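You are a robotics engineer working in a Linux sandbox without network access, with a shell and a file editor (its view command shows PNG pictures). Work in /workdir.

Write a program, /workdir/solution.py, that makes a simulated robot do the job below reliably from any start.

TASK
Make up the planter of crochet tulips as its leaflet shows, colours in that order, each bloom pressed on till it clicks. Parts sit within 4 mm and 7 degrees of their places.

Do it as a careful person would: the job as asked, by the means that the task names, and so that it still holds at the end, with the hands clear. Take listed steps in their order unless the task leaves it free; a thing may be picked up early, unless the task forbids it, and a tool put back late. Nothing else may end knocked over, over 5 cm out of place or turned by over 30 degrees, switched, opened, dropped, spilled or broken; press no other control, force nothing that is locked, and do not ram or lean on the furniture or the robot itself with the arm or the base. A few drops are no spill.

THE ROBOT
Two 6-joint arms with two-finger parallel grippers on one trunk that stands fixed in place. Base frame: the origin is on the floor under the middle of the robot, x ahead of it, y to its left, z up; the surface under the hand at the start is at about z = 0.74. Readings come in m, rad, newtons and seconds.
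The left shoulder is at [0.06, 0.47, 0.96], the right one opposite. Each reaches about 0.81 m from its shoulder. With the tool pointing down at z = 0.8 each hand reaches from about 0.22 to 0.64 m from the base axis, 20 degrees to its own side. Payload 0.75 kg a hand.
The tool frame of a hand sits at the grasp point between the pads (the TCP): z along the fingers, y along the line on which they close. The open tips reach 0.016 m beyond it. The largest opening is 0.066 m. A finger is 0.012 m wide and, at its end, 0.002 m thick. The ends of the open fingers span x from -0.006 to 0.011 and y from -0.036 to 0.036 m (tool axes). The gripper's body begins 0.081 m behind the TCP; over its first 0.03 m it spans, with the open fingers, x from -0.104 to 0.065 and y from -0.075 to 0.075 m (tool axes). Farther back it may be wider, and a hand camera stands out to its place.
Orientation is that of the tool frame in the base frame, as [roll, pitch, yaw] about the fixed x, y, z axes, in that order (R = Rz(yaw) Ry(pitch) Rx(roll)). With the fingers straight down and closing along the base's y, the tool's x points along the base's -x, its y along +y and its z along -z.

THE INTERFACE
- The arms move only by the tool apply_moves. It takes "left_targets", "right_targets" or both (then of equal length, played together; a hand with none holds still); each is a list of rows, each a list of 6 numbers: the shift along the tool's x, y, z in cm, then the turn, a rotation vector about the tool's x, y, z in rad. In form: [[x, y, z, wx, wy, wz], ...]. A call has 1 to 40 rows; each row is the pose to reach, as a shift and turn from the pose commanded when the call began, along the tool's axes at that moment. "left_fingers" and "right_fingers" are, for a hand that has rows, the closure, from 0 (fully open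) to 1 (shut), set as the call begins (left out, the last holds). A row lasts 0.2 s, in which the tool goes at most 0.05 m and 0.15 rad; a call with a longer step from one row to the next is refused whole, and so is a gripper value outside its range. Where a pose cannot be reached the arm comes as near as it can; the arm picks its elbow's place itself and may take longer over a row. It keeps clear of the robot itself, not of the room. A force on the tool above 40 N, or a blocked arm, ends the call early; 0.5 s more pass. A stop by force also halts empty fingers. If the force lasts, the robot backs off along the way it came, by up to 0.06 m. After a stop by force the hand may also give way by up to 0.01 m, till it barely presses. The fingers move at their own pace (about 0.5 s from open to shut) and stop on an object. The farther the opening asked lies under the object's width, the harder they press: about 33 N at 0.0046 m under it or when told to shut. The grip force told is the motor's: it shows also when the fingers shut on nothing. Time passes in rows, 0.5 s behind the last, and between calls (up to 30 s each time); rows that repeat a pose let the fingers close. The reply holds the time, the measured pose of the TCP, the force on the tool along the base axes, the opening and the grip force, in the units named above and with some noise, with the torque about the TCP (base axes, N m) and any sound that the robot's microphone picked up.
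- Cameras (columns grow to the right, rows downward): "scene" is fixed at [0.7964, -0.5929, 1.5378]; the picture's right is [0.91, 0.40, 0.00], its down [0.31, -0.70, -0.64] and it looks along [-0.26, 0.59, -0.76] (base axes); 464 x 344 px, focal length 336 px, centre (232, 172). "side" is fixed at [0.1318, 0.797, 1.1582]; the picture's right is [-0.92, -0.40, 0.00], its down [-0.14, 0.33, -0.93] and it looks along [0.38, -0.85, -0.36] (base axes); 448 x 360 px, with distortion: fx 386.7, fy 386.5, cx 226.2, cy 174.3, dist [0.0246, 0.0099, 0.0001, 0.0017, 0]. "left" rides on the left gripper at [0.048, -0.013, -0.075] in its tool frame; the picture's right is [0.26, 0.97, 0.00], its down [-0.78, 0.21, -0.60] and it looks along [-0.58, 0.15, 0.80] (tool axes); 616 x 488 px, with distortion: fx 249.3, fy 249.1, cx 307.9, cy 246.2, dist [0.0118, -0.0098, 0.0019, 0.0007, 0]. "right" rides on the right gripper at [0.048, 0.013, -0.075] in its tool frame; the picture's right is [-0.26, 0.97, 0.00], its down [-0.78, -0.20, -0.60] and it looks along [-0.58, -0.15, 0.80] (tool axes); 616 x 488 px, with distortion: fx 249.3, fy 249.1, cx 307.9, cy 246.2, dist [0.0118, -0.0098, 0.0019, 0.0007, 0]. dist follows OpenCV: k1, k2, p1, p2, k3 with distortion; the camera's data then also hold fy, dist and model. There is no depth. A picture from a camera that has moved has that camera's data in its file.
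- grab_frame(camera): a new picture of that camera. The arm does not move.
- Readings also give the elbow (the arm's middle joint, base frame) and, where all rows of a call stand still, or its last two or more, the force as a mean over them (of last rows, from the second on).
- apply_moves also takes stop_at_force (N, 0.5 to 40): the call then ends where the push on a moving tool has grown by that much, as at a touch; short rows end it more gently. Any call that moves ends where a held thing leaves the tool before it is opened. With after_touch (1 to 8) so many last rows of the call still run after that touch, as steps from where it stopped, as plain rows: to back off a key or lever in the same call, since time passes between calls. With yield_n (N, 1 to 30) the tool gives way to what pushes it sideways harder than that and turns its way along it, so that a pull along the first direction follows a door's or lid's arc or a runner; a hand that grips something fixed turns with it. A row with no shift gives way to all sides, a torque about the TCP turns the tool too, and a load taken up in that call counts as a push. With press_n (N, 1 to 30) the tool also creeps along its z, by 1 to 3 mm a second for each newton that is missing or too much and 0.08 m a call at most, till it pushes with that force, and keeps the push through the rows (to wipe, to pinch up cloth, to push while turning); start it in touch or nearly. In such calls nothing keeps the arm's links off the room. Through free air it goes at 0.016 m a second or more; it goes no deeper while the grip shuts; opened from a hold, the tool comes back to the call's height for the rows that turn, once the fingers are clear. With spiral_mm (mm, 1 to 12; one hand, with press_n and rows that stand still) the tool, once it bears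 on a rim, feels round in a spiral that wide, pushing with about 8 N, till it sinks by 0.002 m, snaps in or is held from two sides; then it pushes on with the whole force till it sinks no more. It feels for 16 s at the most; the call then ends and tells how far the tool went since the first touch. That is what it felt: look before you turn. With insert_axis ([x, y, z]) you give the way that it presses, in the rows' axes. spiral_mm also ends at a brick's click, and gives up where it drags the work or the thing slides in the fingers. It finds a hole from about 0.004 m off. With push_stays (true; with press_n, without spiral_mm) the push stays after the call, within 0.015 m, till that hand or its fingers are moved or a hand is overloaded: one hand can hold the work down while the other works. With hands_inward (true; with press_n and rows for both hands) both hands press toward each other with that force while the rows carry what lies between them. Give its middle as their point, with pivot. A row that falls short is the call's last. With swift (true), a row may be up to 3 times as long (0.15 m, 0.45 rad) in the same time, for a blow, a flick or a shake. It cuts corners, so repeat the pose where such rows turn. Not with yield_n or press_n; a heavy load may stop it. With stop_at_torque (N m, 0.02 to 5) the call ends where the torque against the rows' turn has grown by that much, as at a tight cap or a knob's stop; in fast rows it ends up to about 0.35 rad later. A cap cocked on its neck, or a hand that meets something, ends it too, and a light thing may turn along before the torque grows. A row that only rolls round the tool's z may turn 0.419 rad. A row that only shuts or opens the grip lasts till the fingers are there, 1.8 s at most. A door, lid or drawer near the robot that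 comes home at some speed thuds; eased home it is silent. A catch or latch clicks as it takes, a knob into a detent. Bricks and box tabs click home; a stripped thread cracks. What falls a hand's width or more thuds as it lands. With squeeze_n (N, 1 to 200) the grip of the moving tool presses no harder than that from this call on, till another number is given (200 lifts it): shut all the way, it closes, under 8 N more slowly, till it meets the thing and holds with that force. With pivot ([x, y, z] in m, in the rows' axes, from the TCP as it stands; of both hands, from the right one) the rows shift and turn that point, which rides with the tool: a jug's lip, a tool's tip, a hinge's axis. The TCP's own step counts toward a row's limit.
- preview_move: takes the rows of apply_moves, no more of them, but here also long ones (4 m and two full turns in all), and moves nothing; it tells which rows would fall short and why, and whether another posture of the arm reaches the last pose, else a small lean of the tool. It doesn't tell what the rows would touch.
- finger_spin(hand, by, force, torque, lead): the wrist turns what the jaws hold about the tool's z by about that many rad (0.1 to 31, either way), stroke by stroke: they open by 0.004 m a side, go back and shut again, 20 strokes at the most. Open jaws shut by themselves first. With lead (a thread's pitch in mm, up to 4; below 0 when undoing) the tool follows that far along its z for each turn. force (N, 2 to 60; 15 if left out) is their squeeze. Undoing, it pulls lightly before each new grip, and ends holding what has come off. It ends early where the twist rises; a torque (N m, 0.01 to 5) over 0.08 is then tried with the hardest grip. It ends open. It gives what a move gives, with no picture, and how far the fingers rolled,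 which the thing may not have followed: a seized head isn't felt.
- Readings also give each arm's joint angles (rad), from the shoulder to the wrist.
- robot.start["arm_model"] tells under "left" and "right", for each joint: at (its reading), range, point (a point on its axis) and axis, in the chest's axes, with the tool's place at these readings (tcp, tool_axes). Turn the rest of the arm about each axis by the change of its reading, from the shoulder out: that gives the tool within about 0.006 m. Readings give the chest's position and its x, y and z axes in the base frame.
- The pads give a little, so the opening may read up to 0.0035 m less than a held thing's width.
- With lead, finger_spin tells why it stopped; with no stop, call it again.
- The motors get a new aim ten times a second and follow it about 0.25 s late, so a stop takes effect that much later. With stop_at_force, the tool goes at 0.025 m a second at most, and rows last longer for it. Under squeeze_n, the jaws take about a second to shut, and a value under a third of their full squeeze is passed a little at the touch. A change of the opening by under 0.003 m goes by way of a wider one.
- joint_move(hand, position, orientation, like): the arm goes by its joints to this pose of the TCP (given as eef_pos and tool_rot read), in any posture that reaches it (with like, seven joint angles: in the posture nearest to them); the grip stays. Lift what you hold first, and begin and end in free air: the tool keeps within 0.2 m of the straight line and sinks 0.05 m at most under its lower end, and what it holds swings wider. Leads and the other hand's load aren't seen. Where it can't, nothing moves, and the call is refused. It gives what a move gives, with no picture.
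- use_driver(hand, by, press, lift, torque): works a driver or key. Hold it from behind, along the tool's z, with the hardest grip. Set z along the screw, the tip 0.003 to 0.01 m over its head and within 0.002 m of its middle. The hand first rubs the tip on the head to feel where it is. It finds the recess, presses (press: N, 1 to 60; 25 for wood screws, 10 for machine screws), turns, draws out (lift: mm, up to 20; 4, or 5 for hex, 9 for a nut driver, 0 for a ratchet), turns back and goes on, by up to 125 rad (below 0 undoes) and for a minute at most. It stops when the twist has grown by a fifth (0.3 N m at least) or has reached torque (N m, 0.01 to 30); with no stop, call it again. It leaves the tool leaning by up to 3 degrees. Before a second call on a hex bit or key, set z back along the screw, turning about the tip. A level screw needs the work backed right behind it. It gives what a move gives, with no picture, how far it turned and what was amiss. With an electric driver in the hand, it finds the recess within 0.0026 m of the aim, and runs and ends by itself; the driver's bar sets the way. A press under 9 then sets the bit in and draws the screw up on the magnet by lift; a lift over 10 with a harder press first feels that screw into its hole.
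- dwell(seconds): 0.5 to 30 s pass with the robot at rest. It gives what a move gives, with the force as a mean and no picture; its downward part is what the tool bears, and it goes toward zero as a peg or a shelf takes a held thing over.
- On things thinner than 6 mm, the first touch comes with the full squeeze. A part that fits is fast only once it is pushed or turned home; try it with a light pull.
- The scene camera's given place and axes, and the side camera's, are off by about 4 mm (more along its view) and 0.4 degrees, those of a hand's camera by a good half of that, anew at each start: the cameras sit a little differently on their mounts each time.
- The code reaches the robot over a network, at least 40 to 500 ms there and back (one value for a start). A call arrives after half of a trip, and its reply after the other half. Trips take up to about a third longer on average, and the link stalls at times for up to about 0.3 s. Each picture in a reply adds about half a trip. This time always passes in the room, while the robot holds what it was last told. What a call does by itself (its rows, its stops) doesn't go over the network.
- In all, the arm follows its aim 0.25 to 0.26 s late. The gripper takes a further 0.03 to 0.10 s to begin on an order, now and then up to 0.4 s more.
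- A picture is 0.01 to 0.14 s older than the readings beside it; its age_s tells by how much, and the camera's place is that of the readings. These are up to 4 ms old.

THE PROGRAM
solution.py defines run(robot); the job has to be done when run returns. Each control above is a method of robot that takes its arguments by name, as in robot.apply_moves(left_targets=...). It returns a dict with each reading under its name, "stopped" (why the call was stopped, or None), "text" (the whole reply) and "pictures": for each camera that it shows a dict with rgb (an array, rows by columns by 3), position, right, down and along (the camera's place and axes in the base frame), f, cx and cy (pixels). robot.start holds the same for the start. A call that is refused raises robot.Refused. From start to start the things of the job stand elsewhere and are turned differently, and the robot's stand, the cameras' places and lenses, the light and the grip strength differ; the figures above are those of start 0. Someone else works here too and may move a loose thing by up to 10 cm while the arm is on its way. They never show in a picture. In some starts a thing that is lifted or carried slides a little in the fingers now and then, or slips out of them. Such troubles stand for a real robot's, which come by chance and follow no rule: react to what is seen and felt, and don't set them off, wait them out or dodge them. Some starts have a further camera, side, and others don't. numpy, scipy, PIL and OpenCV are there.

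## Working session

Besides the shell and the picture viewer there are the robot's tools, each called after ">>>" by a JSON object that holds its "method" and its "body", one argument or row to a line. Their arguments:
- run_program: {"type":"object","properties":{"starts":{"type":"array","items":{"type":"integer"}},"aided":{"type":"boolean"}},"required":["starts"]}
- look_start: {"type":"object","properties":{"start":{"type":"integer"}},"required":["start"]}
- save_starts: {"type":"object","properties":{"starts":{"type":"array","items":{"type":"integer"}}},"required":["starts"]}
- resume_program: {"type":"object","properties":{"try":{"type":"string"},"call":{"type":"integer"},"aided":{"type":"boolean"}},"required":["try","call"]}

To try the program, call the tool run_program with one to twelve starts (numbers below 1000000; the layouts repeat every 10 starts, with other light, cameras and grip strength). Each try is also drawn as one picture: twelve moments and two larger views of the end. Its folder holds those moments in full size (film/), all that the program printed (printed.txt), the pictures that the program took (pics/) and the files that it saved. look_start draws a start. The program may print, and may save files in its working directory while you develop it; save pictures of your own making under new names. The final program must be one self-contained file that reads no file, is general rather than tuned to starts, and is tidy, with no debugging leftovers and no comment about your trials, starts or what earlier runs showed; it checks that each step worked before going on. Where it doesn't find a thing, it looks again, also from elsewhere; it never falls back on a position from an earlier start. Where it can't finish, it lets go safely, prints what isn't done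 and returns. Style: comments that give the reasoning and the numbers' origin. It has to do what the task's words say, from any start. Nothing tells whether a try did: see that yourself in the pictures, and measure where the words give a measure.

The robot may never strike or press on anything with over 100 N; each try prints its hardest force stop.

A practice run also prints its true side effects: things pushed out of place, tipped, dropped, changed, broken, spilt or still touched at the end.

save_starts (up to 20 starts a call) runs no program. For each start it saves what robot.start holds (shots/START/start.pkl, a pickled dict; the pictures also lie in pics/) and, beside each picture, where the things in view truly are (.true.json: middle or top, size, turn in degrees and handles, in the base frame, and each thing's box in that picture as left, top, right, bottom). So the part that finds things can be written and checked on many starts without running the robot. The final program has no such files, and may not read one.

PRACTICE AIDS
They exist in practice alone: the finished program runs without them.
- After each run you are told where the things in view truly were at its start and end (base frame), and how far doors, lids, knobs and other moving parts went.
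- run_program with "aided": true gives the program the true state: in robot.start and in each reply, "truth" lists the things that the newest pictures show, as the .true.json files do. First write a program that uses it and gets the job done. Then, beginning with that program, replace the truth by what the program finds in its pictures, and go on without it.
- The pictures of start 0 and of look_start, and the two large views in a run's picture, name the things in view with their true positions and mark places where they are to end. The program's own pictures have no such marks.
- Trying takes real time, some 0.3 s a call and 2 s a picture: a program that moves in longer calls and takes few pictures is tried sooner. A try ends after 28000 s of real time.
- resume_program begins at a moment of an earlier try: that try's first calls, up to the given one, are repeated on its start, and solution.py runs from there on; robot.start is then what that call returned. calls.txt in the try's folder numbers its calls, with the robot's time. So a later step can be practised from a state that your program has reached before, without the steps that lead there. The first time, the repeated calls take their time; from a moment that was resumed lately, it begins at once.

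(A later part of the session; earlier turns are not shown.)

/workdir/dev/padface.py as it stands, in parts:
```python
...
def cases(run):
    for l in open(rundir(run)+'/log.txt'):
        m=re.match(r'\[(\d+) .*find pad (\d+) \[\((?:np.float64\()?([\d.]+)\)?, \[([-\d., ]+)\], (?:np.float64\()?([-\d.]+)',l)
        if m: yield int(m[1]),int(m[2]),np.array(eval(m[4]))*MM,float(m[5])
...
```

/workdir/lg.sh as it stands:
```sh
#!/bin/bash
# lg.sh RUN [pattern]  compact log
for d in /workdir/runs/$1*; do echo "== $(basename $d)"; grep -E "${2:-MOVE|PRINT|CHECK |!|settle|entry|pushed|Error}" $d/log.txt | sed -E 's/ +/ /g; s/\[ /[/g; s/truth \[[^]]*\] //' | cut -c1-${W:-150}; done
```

View /workdir/v/m.png

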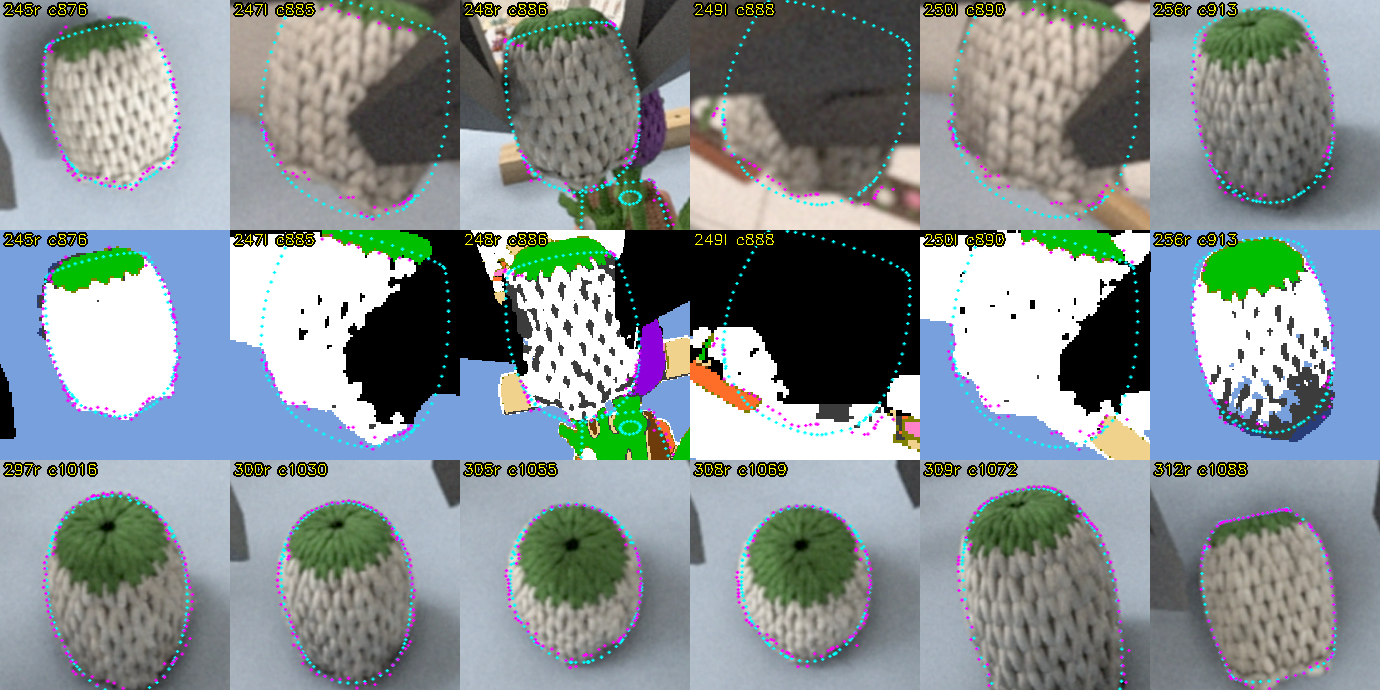

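```bash
cd /workdir && W=210 ./lg.sh 054_start133 'white' | head -14; grep -h "find .* bloom" runs/0[45]*/log.txt | awk '{print $1}' | tr -d '[' | awk '$1>130' | wc -l;  grep "find .* bloom" runs/04[6-9]*/log.txt runs/05*/log.txt | grep -v "\[66 " | sed 's/np.float64//g; s/runs.//; s/.log.txt//' | awk '{c=$1; sub(/.*\[/,"",c); if (c>130) print}' | cut -c1-150 | head -40
```

```text
== 054_start133
[66 125s] find white bloom 30 [(np.float64(0.71), [549.0, -106.0, 742.0], np.float64(1.0))]
[124 267s] PRINT The leaflet shows, from the left: red, yellow, purple, white, pink
[124 267s] MOVE white bloom right 2.8 from [54.9 -10.7] rest [53.9 -19.3] h-37 t35 at [0. 0. 24.]
[127 303s] PRINT The white bloom has left its place.
[127 303s] fit*21 [58] white a0.00 s0 d[0. 0. 0.] r[0. 0. 0.] q4.0
[127 303s] PRINT Trouble: the white bloom is not where it was.
[191 425s] find white bloom 30 [(np.float64(0.71), [472.0, -127.0, 786.0], np.float64(-1.0))]
[207 489s] MOVE white bloom right 4.9 from [47.2 -12.7] rest [37. -23.2] h-111 t120 at [0. 0. 22.]
[211 513s] fit [93] white a0.64 s77 d[-1.4 0.4 -0.2] r[0.6 -0.8 -2.7] q1.8
[226 541s] fit [96] white a0.66 s92 d[1.7 -0. -0.1] r[-1.5 0.8 0.4] q0.6
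[873 1816s] MOVE white bloom right 0.4 from [37.2 -23.2] slot 14 [41.2 2.9] h89 t45 at [0. 0. 24.]
[876 1825s] fit*21 [245] white a0.60 s89 d[-0.4 -2.4 0.2] r[-0.6 0.8 1.7] q0.5
[886 1850s] fit*21 [247, 248] white a0.39 s77 d[0.1 0.5 -2.1] r[0.2 0.1 -0. ] q0.5 STEM a0.80 s50 d[-0.5 -0. 0. ] r[-0.5 -0.5 0. ] q1.9 PAD a0.68 s117 d[-1.4 0.3 0.1] r[-0. -0. -0.] q0.7
15
046_start11:[67 138s]   find red bloom 30 [((0.99), [645.0, -239.0, 738.0], (1.0))]
046_start11:[67 138s]   find yellow bloom 30 [((0.96), [408.0, -47.0, 739.0], (1.0))]
046_start11:[67 138s]   find purple bloom 30 [((0.97), [446.0, -113.0, 738.0], (1.0))]
046_start11:[67 138s]   find white bloom 30 [((0.67), [543.0, -237.0, 739.0], (1.0))]
046_start11:[67 138s]   find pink bloom 30 [((0.94), [524.0, -178.0, 738.0], (1.0))]
046_start16:[133 316s]   find pink bloom 30 [((0.77), [384.0, -221.0, 756.0], (0.05))]
049_start100:[747 1533s]   find red bloom 30 [((0.92), [663.0, -165.0, 757.0], (0.04))]
049_start101:[796 1595s]   find red bloom 30 []
049_start101:[858 1722s]   find red bloom 30 []
049_start101:[908 1835s]   find red bloom 24 []
049_start106:[680 1356s]   find red bloom 30 [((0.99), [469.0, 7.0, 740.0], (1.0))]
050_start111:[209 412s]   find yellow bloom 30 [((0.82), [350.0, -99.0, 781.0], (-1.0))]
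050_start114:[133 301s]   find pink bloom 30 [((0.78), [510.0, -69.0, 757.0], (0.03))]
051_start115:[250 596s]   find white bloom 30 [((0.77), [479.0, -413.0, 757.0], (0.1))]
051_start119:[799 1615s]   find yellow bloom 30 [((0.95), [441.0, -230.0, 740.0], (1.0))]
051_start125:[222 464s]   find pink bloom 30 [((0.91), [387.0, -371.0, 756.0], (0.04))]
051_start126:[998 1844s]   find white bloom 30 [((0.84), [556.0, -388.0, 758.0], (0.06))]
054_start133:[191 425s]   find white bloom 30 [((0.71), [472.0, -127.0, 786.0], (-1.0))]
054_start133:[977 2061s]   find white bloom 30 [((0.61), [516.0, -65.0, 781.0], (-1.0))]
054_start139:[639 1374s]   find red bloom 30 [((0.99), [638.0, -257.0, 740.0], (1.0))]
```

```bash
cd /workdir && ls && wc -l src/*.py
```

```text
build.py
crop.py
data
dev
dry2.sh
ed.py
geo.py
last.sh
lg.sh
lib.py
mont.py
pics
pv.py
runs
shots
show.py
solution.py
src
src_ctx10
src_ctx11
src_ctx12
start0
sv.py
tools_truth.py
v
   286 src/10_kinematics.py
    45 src/15_colours.py
   152 src/17_shapes.py
   225 src/20_calibration.py
   276 src/30_arm.py
   159 src/40_fitting.py
   222 src/42_kinds.py
   178 src/45_finding.py
   321 src/50_planning.py
   198 src/60_bench.py
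   325 src/70_handling.py
   303 src/80_job.py
   181 src/85_run.py
  2871 total
```

```bash
cd /workdir && cat src/42_kinds.py src/45_finding.py
```

```text
# ----------------------------------------------------------------------------
# The kinds of parts: how they may lie, be held and be fitted
# ----------------------------------------------------------------------------

PINCH = np.array([2, 0, 7]) * MM  # the middle of the fingers' pads, in the tool frame
FINGERTIP = np.array([-1, 0, 14.7]) * MM  # and a spot near their corner, for a stem that lies on the table
UPRIGHT = standing(0, 0, z=0)


@dataclass
class Hold:
    tool: Pose  # in the part's frame
    width: float  # what the opening reads
    dislike: float = 0.0
    fits: bool = True  # false if it serves only to move the part about on the table
    squeeze: float = FULL_SQUEEZE
    rough: bool = False  # true if the part may turn as the jaws shut, so that its width is not known

    @property
    def tilt(self):
        return round(np.arccos(-self.tool.R[2, 2]) / DEG)

    def opening(self, spare):
        return min(self.width + spare, FULL_OPENING)


def pinch(point_mm, width_mm, tilt, heading=0, bank=0, spot=PINCH, **options):
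    """The hold of a part's point at a spot of the fingers, with the tool leaning so (degrees) and banked about the part's x."""
    R = about(0, bank * DEG) @ leaning(heading * DEG, tilt * DEG)
    return Hold(Pose(np.multiply(point_mm, MM) - R @ spot, R), width_mm * MM, **options)


def lying(shape, middle_mm, down=(1, 0, 0)):
    """The pose in which a shape lies on the face that is met going down from its centre of mass."""
    faces = ConvexHull(shape.corners).equations
    closing = np.maximum(faces[:, :3] @ down, 1e-9)
    face = faces[np.argmin(-(faces @ [0, 0, middle_mm * MM, 1]) / closing)]
    return Pose(-face[3] * UP, swing(face[:3], -UP))


@dataclass(eq=False)
class Kind:
    name: str
    shape: Solid
    turns: int  # in how many turns about its z it looks the same (24 stands for round)
    rests: list  # its poses on the table, the usual one first
    holds: list = ()
    fallen_holds: list = ()  # further ones for a part that has fallen over
    seat: float = 0.0  # height of its foot over the origin of what takes it
    depth: float = 0.0  # how far it slides from the first touch to the seat
    drop: float = 0.0  # the last of that way, which it falls by itself
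    gap: float = 14 * MM  # it is measured so far above its opening: clear of it, yet close to it in the pictures
    force: float = 0.0  # the push (N) that seats it
    clicks: bool = False
    sway: tuple = (1.5, 4, 1)  # degrees by which it may turn in the fingers: most about the line on which they close
    tips: np.ndarray = field(default_factory=lambda: np.zeros((1, 3)))  # the points that must hit the opening
    aim: float = 0.5 * MM  # and how well: a third of their play
    bank: float = 26.7  # degrees by which the line between the jaws may slope
    lift: float = 30 * MM  # how far it is lifted straight up when it is picked
    approach: tuple = (50 * MM, 10 * MM)  # the open hand comes from so far above and behind
    resting_cost: float = 2.5  # a rest on the table is worth avoiding as much as a strained posture

    @property
    def round(self):
        return self.turns > 2

    def turned(self, pose):
        """All poses in which the part looks as it does in pose; for a lying one, the first has y level."""
        up = pose.R[..., 2, :]
        first = np.arctan2(up[..., 1], up[..., 0]) * self.round * (np.abs(up[..., 2]) < 0.9)
        angles = first[..., None] + 2 * np.pi * np.arange(self.turns) / self.turns
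        return Pose(pose.p[..., None, :], pose.R[..., None, :, :]) @ standing(0, 0, angles, 0)

    def like(self, pose, model):
        """The pose that looks like pose and is nearest to model."""
        if self.round:
            return Pose(pose.p, swing(model.R[:, 2], pose.R[:, 2]) @ model.R)
        poses = self.turned(pose)
        return poses[np.argmax(poses.R[:, :, 0] @ model.R[:, 0])]


# Seats and depths: the planter's floor is 8 mm thick and its rim 46 mm high; the
# pad's holes are 36.5 mm deep; a stem is 135 mm long, the last 12 mm being its pin.
# The pad is let go before the fingers meet the rim; a high pinch gets it out again. The
# fingers must lean by 40 degrees or more to keep the hand off a stem that rises above them.
# A part that has fallen over is taken with any tilt; below 0, the camera is on the other side.
FALLEN_TILTS = (75, 90, -90, -105, -120, -135)
PLANTER_KIND = Kind("planter", PLANTER, 2, [UPRIGHT],
                    [pinch((along, wall, 38), 7.8, tilt, heading, dislike=(along / 45) ** 2)
                     for along in range(-100, 101, 20) for wall in (-34.6, 34.6)
                     for tilt in (15, 30, 40) for heading in (0, 180)], lift=0)
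RACK_KIND = Kind("rack", RACK, 2, [UPRIGHT])
# A pad that has fallen on its side or its back is turned over by standing it on its end.
PAD_KIND = Kind("pad", PAD, 2, [UPRIGHT] + [lying(PAD, 40, down) for down in np.eye(3)],
                [pinch((along, 0, height), 57.8, tilt, dislike=(along / 30) ** 2 + (height - 42) / 8)
                 for along in range(20, -81, -20) for height, tilt in ((42, 10), (42, 25), (42, 36), (49, 45), (50.5, 25))],
                [pinch((along, y, z), width, tilt, bank=bank, dislike=(along / 30) ** 2, fits=False)
                 for along in (0, -20, -40) for tilt in (25, 36)
                 for y, z, width, bank in ((0, 10, 57.8, 180), (-19, 26, 52, 90), (19, 26, 52, -90))],
                seat=8 * MM, depth=38 * MM, drop=11 * MM, gap=60 * MM,  # nearer, it would hide the planter
                force=6, tips=np.array([(-140, 0, 0), (140, 0, 0)]) * MM, aim=0.9 * MM,
                bank=45)  # a dropped one may lean on the planter
STEM_KIND = Kind("stem", STEM, 24, [UPRIGHT.shifted(6 * MM * UP), lying(STEM, 60)],
                 [pinch((0, 0, height), 5.6, tilt, dislike=(height - 54) / 40 + max(tilt - 45, 0) / 25)
                  for height in (54, 70) for tilt in (38, 45, 53, 62)],
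                 [pinch((0, 0, 68), 5.6, tilt, spot=FINGERTIP, fits=0 < tilt < 75) for tilt in (45, 55, 65) + FALLEN_TILTS],
                 seat=16 * MM, depth=36.5 * MM, force=5, lift=45 * MM, approach=(10 * MM, 45 * MM), resting_cost=12)
# A leaf pair's sleeve can be pinched only with the blades between the jaws. One that
# faces the wrong way for that is first moved by a blade, which slopes by 22 degrees.
# The sleeve has facets, and a hard squeeze would roll it from an edge onto one of them.
LEAVES_KIND = Kind("leaf pair", LEAVES, 2, [UPRIGHT, lying(LEAVES, 24)],
                   [pinch((0, 0, 17), 17.8, tilt, 90 + askew, dislike=abs(askew) / 12, squeeze=12)
                    for tilt in (10, 25, 36, 40, 45, 52) for askew in (0, -12, 12) if tilt > 10 or not askew]
                   + [pinch((near, 17.5, 46), 2.5, tilt, heading, -22, dislike=0.5, fits=False)
                      for tilt in (45, 55, 65, 72) for heading, near in ((0, -2.5), (180, 2.5))],
                   [pinch((near * np.sign(tilt), 17.5, 46), 2.5, tilt, heading, -22, dislike=0.5, fits=False)
                    for tilt in FALLEN_TILTS[1:] for heading, near in ((0, -2.5), (180, 2.5))],
                   seat=36.5 * MM, depth=98.5 * MM, force=4, sway=(1.5, 4, 8), aim=0.8 * MM, approach=(50 * MM, 25 * MM))
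BLADE_TIPS = [pinch((0, -30, 68), 14, tilt, 90 + askew, dislike=abs(askew) / 30, squeeze=LIGHT_SQUEEZE, rough=True)
              for tilt in (36, 45, 55) for askew in (0, -15, 15, -30, 30)]
TOADSTOOL_KIND = Kind("toadstool", TOADSTOOL, 24, [UPRIGHT, lying(TOADSTOOL, 40), lying(TOADSTOOL, 40, UP)],
                      [pinch((0, 0, 45.5), 32.5, tilt, dislike=abs(tilt - 45) / 100)
                       for tilt in (10, 25, 35, 45, 55, 65)],
                      [pinch((0, 0, 45.5), 32.5, tilt, dislike=0.3, fits=False) for tilt in FALLEN_TILTS + (-150,)],
                      seat=32.5 * MM, depth=20 * MM, force=5, resting_cost=4)
BLOOM_KINDS = {colour: Kind(colour + " bloom", shape, 24, [UPRIGHT, lying(shape, 20), lying(shape, 20, UP)],
                            [pinch((0, 0, 24), 33, tilt, dislike=abs(tilt - 35) / 100)
                             for tilt in (10, 25, 35, 45, 52)]
                            + [pinch((0, 0, 28), 33, tilt, heading, dislike=0.3) for tilt in (56, 62) for heading in (0, 7.5)],
                            [pinch((0, 0, 22), 33, tilt, dislike=0.3, fits=False) for tilt in FALLEN_TILTS]
                            + [pinch((0, 0, 20), 39.5, 0, bank=bank, dislike=1, fits=False) for bank in (-90, 90)],  # end to end
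                            seat=123 * MM, depth=12 * MM, force=14, clicks=True, aim=0.7 * MM,
                            sway=(0.7, 1, 1))  # its outline is too round to tell more
               for colour, shape in BLOOMS.items()}


def leftward(pose):
    """The planter or the pad turned end for end if need be, so that its first hole is on the robot's left."""
    return pose @ standing(0, 0, np.pi * (pose.R[..., 1, 0] < 0), 0)


@dataclass(eq=False)
class Part:
    kind: Kind
    pose: Pose = None  # where it was last seen
    lost: bool = True
    fitted: bool = False
    misses: int = 0  # how often a hand has failed to take it or to put it in

    @property
    def holds(self):
        return [*self.kind.holds, *(self.kind.fallen_holds if self.pose.R[2, 2] < 0.9 else ())]

    @property
    def skin(self):
        return self.pose.place(self.kind.shape.skin)

    def covers(self, points, swell):
        """Whether each point is inside the part, or within swell of it."""
        shape, points = self.kind.shape, self.pose.local(points)
        near = length(points - shape.middle) < shape.radius + swell
        near[near] = shape.gap(points[near]) < swell
        return near

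    def met(self, eye, rays, swell=0.0):
        """How far along each ray from eye the part is met (inf if it is missed)."""
        shape, eye, rays = self.kind.shape, self.pose.local(eye), rays @ self.pose.R
        met, to_middle = np.full(len(rays), np.inf), shape.middle - eye
        near = to_middle @ to_middle - (rays @ to_middle) ** 2 < (shape.radius + swell) ** 2
        if near.any():
            met[near] = shape.entries(eye, rays[near], swell).min(1)
        return met


@dataclass(eq=False)
class Slot:
    """A place in the finished planter: on the part in the slot below, shifted by offset."""
    kind: Kind
    below: object = None
    offset: tuple = (0, 0, 0)
    part: Part = None
    tries: int = 0  # to put a part in
    corrections: int = 0  # of a part that was in
    clicked: bool = False
    bias: np.ndarray = field(default_factory=lambda: np.zeros(2))  # a bloom is let go so far from plumb
    done: bool = False  # its part has been seen to sit well

    @property
    def settled(self):
        """Whether it is done, or as good as eight corrections could make it."""
        return self.done or self.part is not None and self.corrections >= 8

    def over(self, pose):
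        return pose @ standing(*self.offset[:2], z=self.kind.seat + self.offset[2])

    @property
    def depth(self):
        return self.kind.depth - self.offset[2]

    @property
    def hover(self):
        return self.depth + self.kind.gap

    @property
    def pose(self):
        return self.over(self.below.part.pose)

    @property
    def plumb(self):
        """Its pose if no stem leans."""
        return self.over(self.below.pose) if self.below.kind is STEM_KIND else self.pose

    @property
    def lean(self):
        """How far its part's middle is from plumb."""
        return (self.part.pose.place(self.kind.shape.middle) - self.plumb.p)[:2]

    def planned(self, site):
        """Its pose with the planter at site."""
        return self.over(self.below.planned(site)) if self.below else site


# ----------------------------------------------------------------------------
# Finding parts anywhere on the table
# ----------------------------------------------------------------------------

class Slices:
    """What some views say about level slices of the space above the table.

    A point is inside a part if most views show the part's colour there. A view
    that shows the table there tells strongly that it is empty, while any other
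    colour may just be something in front.
    """
    CELL = 3 * MM

    def __init__(self, views, low=(0.17, -0.55), high=(0.82, 0.68)):
        self.views, self.counts = views, {}
        self.cells = np.stack(np.meshgrid(*map(np.arange, low, high, [self.CELL] * 2), indexing="ij"), -1)

    def support(self, height, accepts):
        if height not in self.counts:
            points = np.insert(self.cells, 2, TABLE_Z + height, axis=-1)
            labels = np.array([view.labels_at(view.project(points)) for view in self.views], np.uint8)
            self.counts[height] = np.stack([(labels == k).sum(0, np.uint8) for k in COLOUR.values()], -1)
        against = np.array([{"table": 2.0, "hidden": 0.0}.get(name, 0.5) for name in COLOUR]) * ~accepts
        votes = self.counts[height] @ accepts.astype(np.float32)
        return (votes / (votes + self.counts[height] @ against + 0.5)).astype(np.float32)

    def candidates(self, shape, rest, yaws, count):
        """The likeliest poses of a shape that lies as in rest, turned by one of the yaws."""
        heights = rest.place(shape.skin)[:, 2]
        heights = np.unique(np.maximum(np.round(np.percentile(heights, [25, 50, 75]) / (4 * MM)), 1)) * 4 * MM
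        radius = int(length(rest.place(shape.corners)[:, :2]).max() / self.CELL) + 5
        patch = np.stack(np.meshgrid(*[np.arange(-radius, radius + 1) * self.CELL] * 2, indexing="ij"), -1)
        scores = np.zeros((len(yaws),) + self.cells.shape[:2], np.float32)
        for height in heights:
            gaps = shape.gaps(rest.local(np.insert(patch, 2, height, axis=-1)))
            core, ring = gaps.min(-1) < 0.5 * MM, np.abs(gaps.min(-1) - 9 * MM) < 3 * MM
            support = self.support(height, shape.accepts[gaps.argmin(-1)[core]].any(0))
            stencil = (core / max(core.sum(), 1) - ring / ring.sum()).astype(np.float32) / len(heights)
            for score, yaw in zip(scores, yaws):
                turning = cv2.getRotationMatrix2D((radius, radius), yaw / DEG, 1)
                score += cv2.filter2D(support, -1, cv2.warpAffine(stencil, turning, stencil.shape))
        best = scores.max(0)
        peaks = np.argwhere((best == ndimage.maximum_filter(best, 7)) & (best > 0.12))
        peaks = peaks[np.argsort(-best[tuple(peaks.T)])][:count]
        return [standing(*self.cells[i, j], yaws[scores[:, i, j].argmax()]) @ rest for i, j in peaks]

    def tumbled(self, shape, near, taken):
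        """The likeliest poses of a shape that may lie anyhow, even on other parts, within 0.3 m of near.

        Many random poses are laid over spots of its colours, and the best ones climb toward more support.
        """
        random, origin = np.random.default_rng(0), np.r_[self.cells[0, 0], TABLE_Z]
        support = np.stack([self.support(height, shape.accepts.any(0)) for height in np.arange(50) * self.CELL], -1)
        spots = origin + np.moveaxis(np.indices(support.shape), 0, -1) * self.CELL
        for part in taken:
            support[support > 0] *= ~part.covers(spots[support > 0], 4 * MM)
        # A part stands out from what is round it, unlike the haze of dark and white that trunk and wall leave.
        spots = spots[(support - ndimage.uniform_filter(support, 9) > 0.25) & (length(spots - near) < 0.3)]
        if not len(spots):
            return []
        probes = random.uniform(shape.corners.min(0) - 10 * MM, shape.corners.max(0) + 10 * MM, (20000, 3))
        gaps = shape.gap(probes)
        probes = np.vstack([probes[gaps < 0.5 * MM][:100], probes[np.abs(gaps - 7 * MM) < 2 * MM][:100]]) - shape.middle

        def best(poses, count):
            at = np.moveaxis(poses.place(probes) - origin, -1, 0) / self.CELL
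            return np.argsort(ndimage.map_coordinates(support, at, order=1) @ np.repeat([-1, 1], 100), axis=0)[:count]

        R = Rotation.random(30000, random).as_matrix()
        poses = Pose(random.choice(spots, len(R)) - apply(R, random.choice(probes[:100], len(R))), R)
        poses = poses[best(poses, 100)]
        for step in np.geomspace(0.15 * shape.radius, 1 * MM, 25):
            shifts, turns = random.normal(0, step, (2, 20, 100, 3)) * (np.arange(20) > 0)[:, None, None]
            turns /= np.ptp(shape.corners, axis=0) @ (1 - np.eye(3)) / 4  # so that they move its rim about as far
            poses = Pose(poses.p + shifts, poses.R @ turn(turns.reshape(-1, 3)).reshape(20, 100, 3, 3))
            poses = poses[best(poses, 1)[0], np.arange(100)]
        chosen = []
        for k in best(poses, 100):
            if all(length(poses.p[k] - other.p) > 15 * MM or poses.R[k, :, 2] @ other.R[:, 2] < 0.9 for other in chosen):
                chosen.append(poses[k])
        return [Pose(pose.place(-shape.middle), pose.R) for pose in chosen[:8]]

    def find(self, kind, count, rests, taken=(), near=()):
        """Up to count fitted guesses of a kind, the best first, apart from the parts in taken.

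        Round the places in near, they are looked for in all other poses too.
        """
        guesses, shape = [], kind.shape
        for rest in rests:
            upright = abs(rest.R[2, 2]) > 0.99
            period = 2 * np.pi / (kind.turns if upright else 1)
            yaws = [0] if upright and kind.round else np.arange(0, period, 7 * MM / length(shape.corners[:, :2]).max())
            lean = 4 if kind is STEM_KIND or not upright else 0.5  # stems stand loose in their rack
            guesses += [Guess(shape, pose, spread((8, 8, 5), (lean, lean, 10)), screens=taken)
                        for pose in self.candidates(shape, rest, yaws, count + len(taken) + 2)]
        handicaps = [0] * len(guesses)
        for pose in [pose for place in near for pose in self.tumbled(shape, place, taken)]:
            guesses.append(Guess(shape, pose, spread(6, 10), Pose(pose.place(shape.middle), pose.R), taken))
            handicaps.append(0.12)  # a pose that is free in all ways agrees better by chance
        for guess, handicap in zip(guesses, handicaps):
            fit([guess], self.views)
            guess.agreement -= handicap
        found, others = [], list(taken)
        # Of two poses that agree alike, the one that explains more is better. Only its eyelets tell the pad's top.
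        for guess in sorted(guesses, key=lambda guess: -guess.agreement ** 3 * guess.shown * guess.marked ** 2):
            part = Part(kind, guess.pose)
            shared = max([other.covers(part.skin, 3 * MM).mean() for other in others], default=0)
            if guess.agreement > 0.35 and shared < 0.3 and len(found) < count:
                found.append(guess)
                others.append(part)
        return found


def read_leaflet(views):
    """The blooms' colours from left to right, or None if the leaflet is not seen well.

    Its panel "from above" shows the planter as a dark bar with a disc over each hole.
    """
    names = list(BLOOMS)
    corners = np.float32([(1, 1), (1, -1), (-1, -1), (-1, 1)]) * PLANTER.corners.max(0)[:2].astype(np.float32)
    dots = np.array(list(itertools.product((-5, 0, 5), repeat=2))) * MM
    votes = np.zeros((6, len(names)))
    for view in views:
        ink = ~np.isin(view.labels, [COLOUR[name] for name in ("white", "table", "hidden")])
        ink = cv2.morphologyEx(ink.astype(np.uint8), cv2.MORPH_CLOSE, np.ones((3, 3)))
        for contour in cv2.findContours(ink, cv2.RETR_LIST, cv2.CHAIN_APPROX_NONE)[0]:
            hull = cv2.convexHull(contour)
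            quad = cv2.approxPolyDP(hull, 0.025 * cv2.arcLength(hull, True), True)[:, 0].astype(np.float32)
            if len(quad) != 4 or cv2.contourArea(contour) < max(300, 0.8 * cv2.contourArea(hull)):
                continue
            # Begin with the short side that is farther to the left, and go round clockwise.
            sides, middles = length(np.roll(quad, -1, axis=0) - quad), view.rays((np.roll(quad, -1, axis=0) + quad) / 2)
            quad = np.roll(quad, -max(np.argsort(sides)[:2], key=lambda k: np.arctan2(*middles[k, 1::-1])), axis=0)
            discs = cv2.perspectiveTransform(HOLES[:, None, :2] + dots, cv2.getPerspectiveTransform(corners, quad))
            shares = (view.labels_at(discs)[..., None] == [COLOUR[name] for name in names]).mean(1)
            if shares[5, names.index("red")] > 0.3 and (shares[:5].max(0) > 0.3).sum() >= 4:
                votes += shares
    slots, colours = linear_sum_assignment(votes[:5], maximize=True)
    return [names[k] for k in colours] if (votes[slots, colours] > 0.6).sum() >= 4 else None


def level_gaps(things, points, most=0.1):
    """How far each point is from the nearest of things, seen from above."""
    cells = np.unique(np.round(things[:, :2] / (3 * MM)), axis=0) * 3 * MM
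    return cKDTree(cells).query(points[..., :2], distance_upper_bound=most)[0].clip(max=most)


class Clutter:
    """Everything else on the table: a block of space, from which each view carves what it sees through."""
    CELL = 10 * MM

    def __init__(self):
        self.cells = np.moveaxis(np.mgrid[0.18:0.92:self.CELL, -0.78:0.8:self.CELL,
                                          TABLE_Z + self.CELL / 2:TABLE_Z + 0.15:self.CELL], 0, -1)
        self.seen_through = np.zeros(self.cells.shape[:3], int)

    @property
    def filled(self):
        """One view may err, two don't; and nothing floats."""
        return np.logical_and.accumulate(self.seen_through < 2, axis=2)

    def carve(self, view):
        filled = self.filled
        self.seen_through[filled] += view.shows_table(self.cells[filled])

    def forget(self, parts):
        """Parts that are known by their shapes are no clutter, nor are the strips of table that they hide."""
        gaps = level_gaps(np.vstack([part.skin for part in parts]), self.cells[:, :, 0])
        self.seen_through[gaps < 15 * MM] = 2
        patches, count = ndimage.label(self.filled[..., 0])
        self.seen_through[ndimage.maximum(gaps, patches, np.arange(count + 1))[patches] < 45 * MM] = 2

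    @property
    def skin(self):
        """Points on it, and on the trunk, whose grey passes for the table's in pictures."""
        return np.vstack([self.cells[self.filled & ~ndimage.binary_erosion(self.filled)], TRUNK_SKIN])
```

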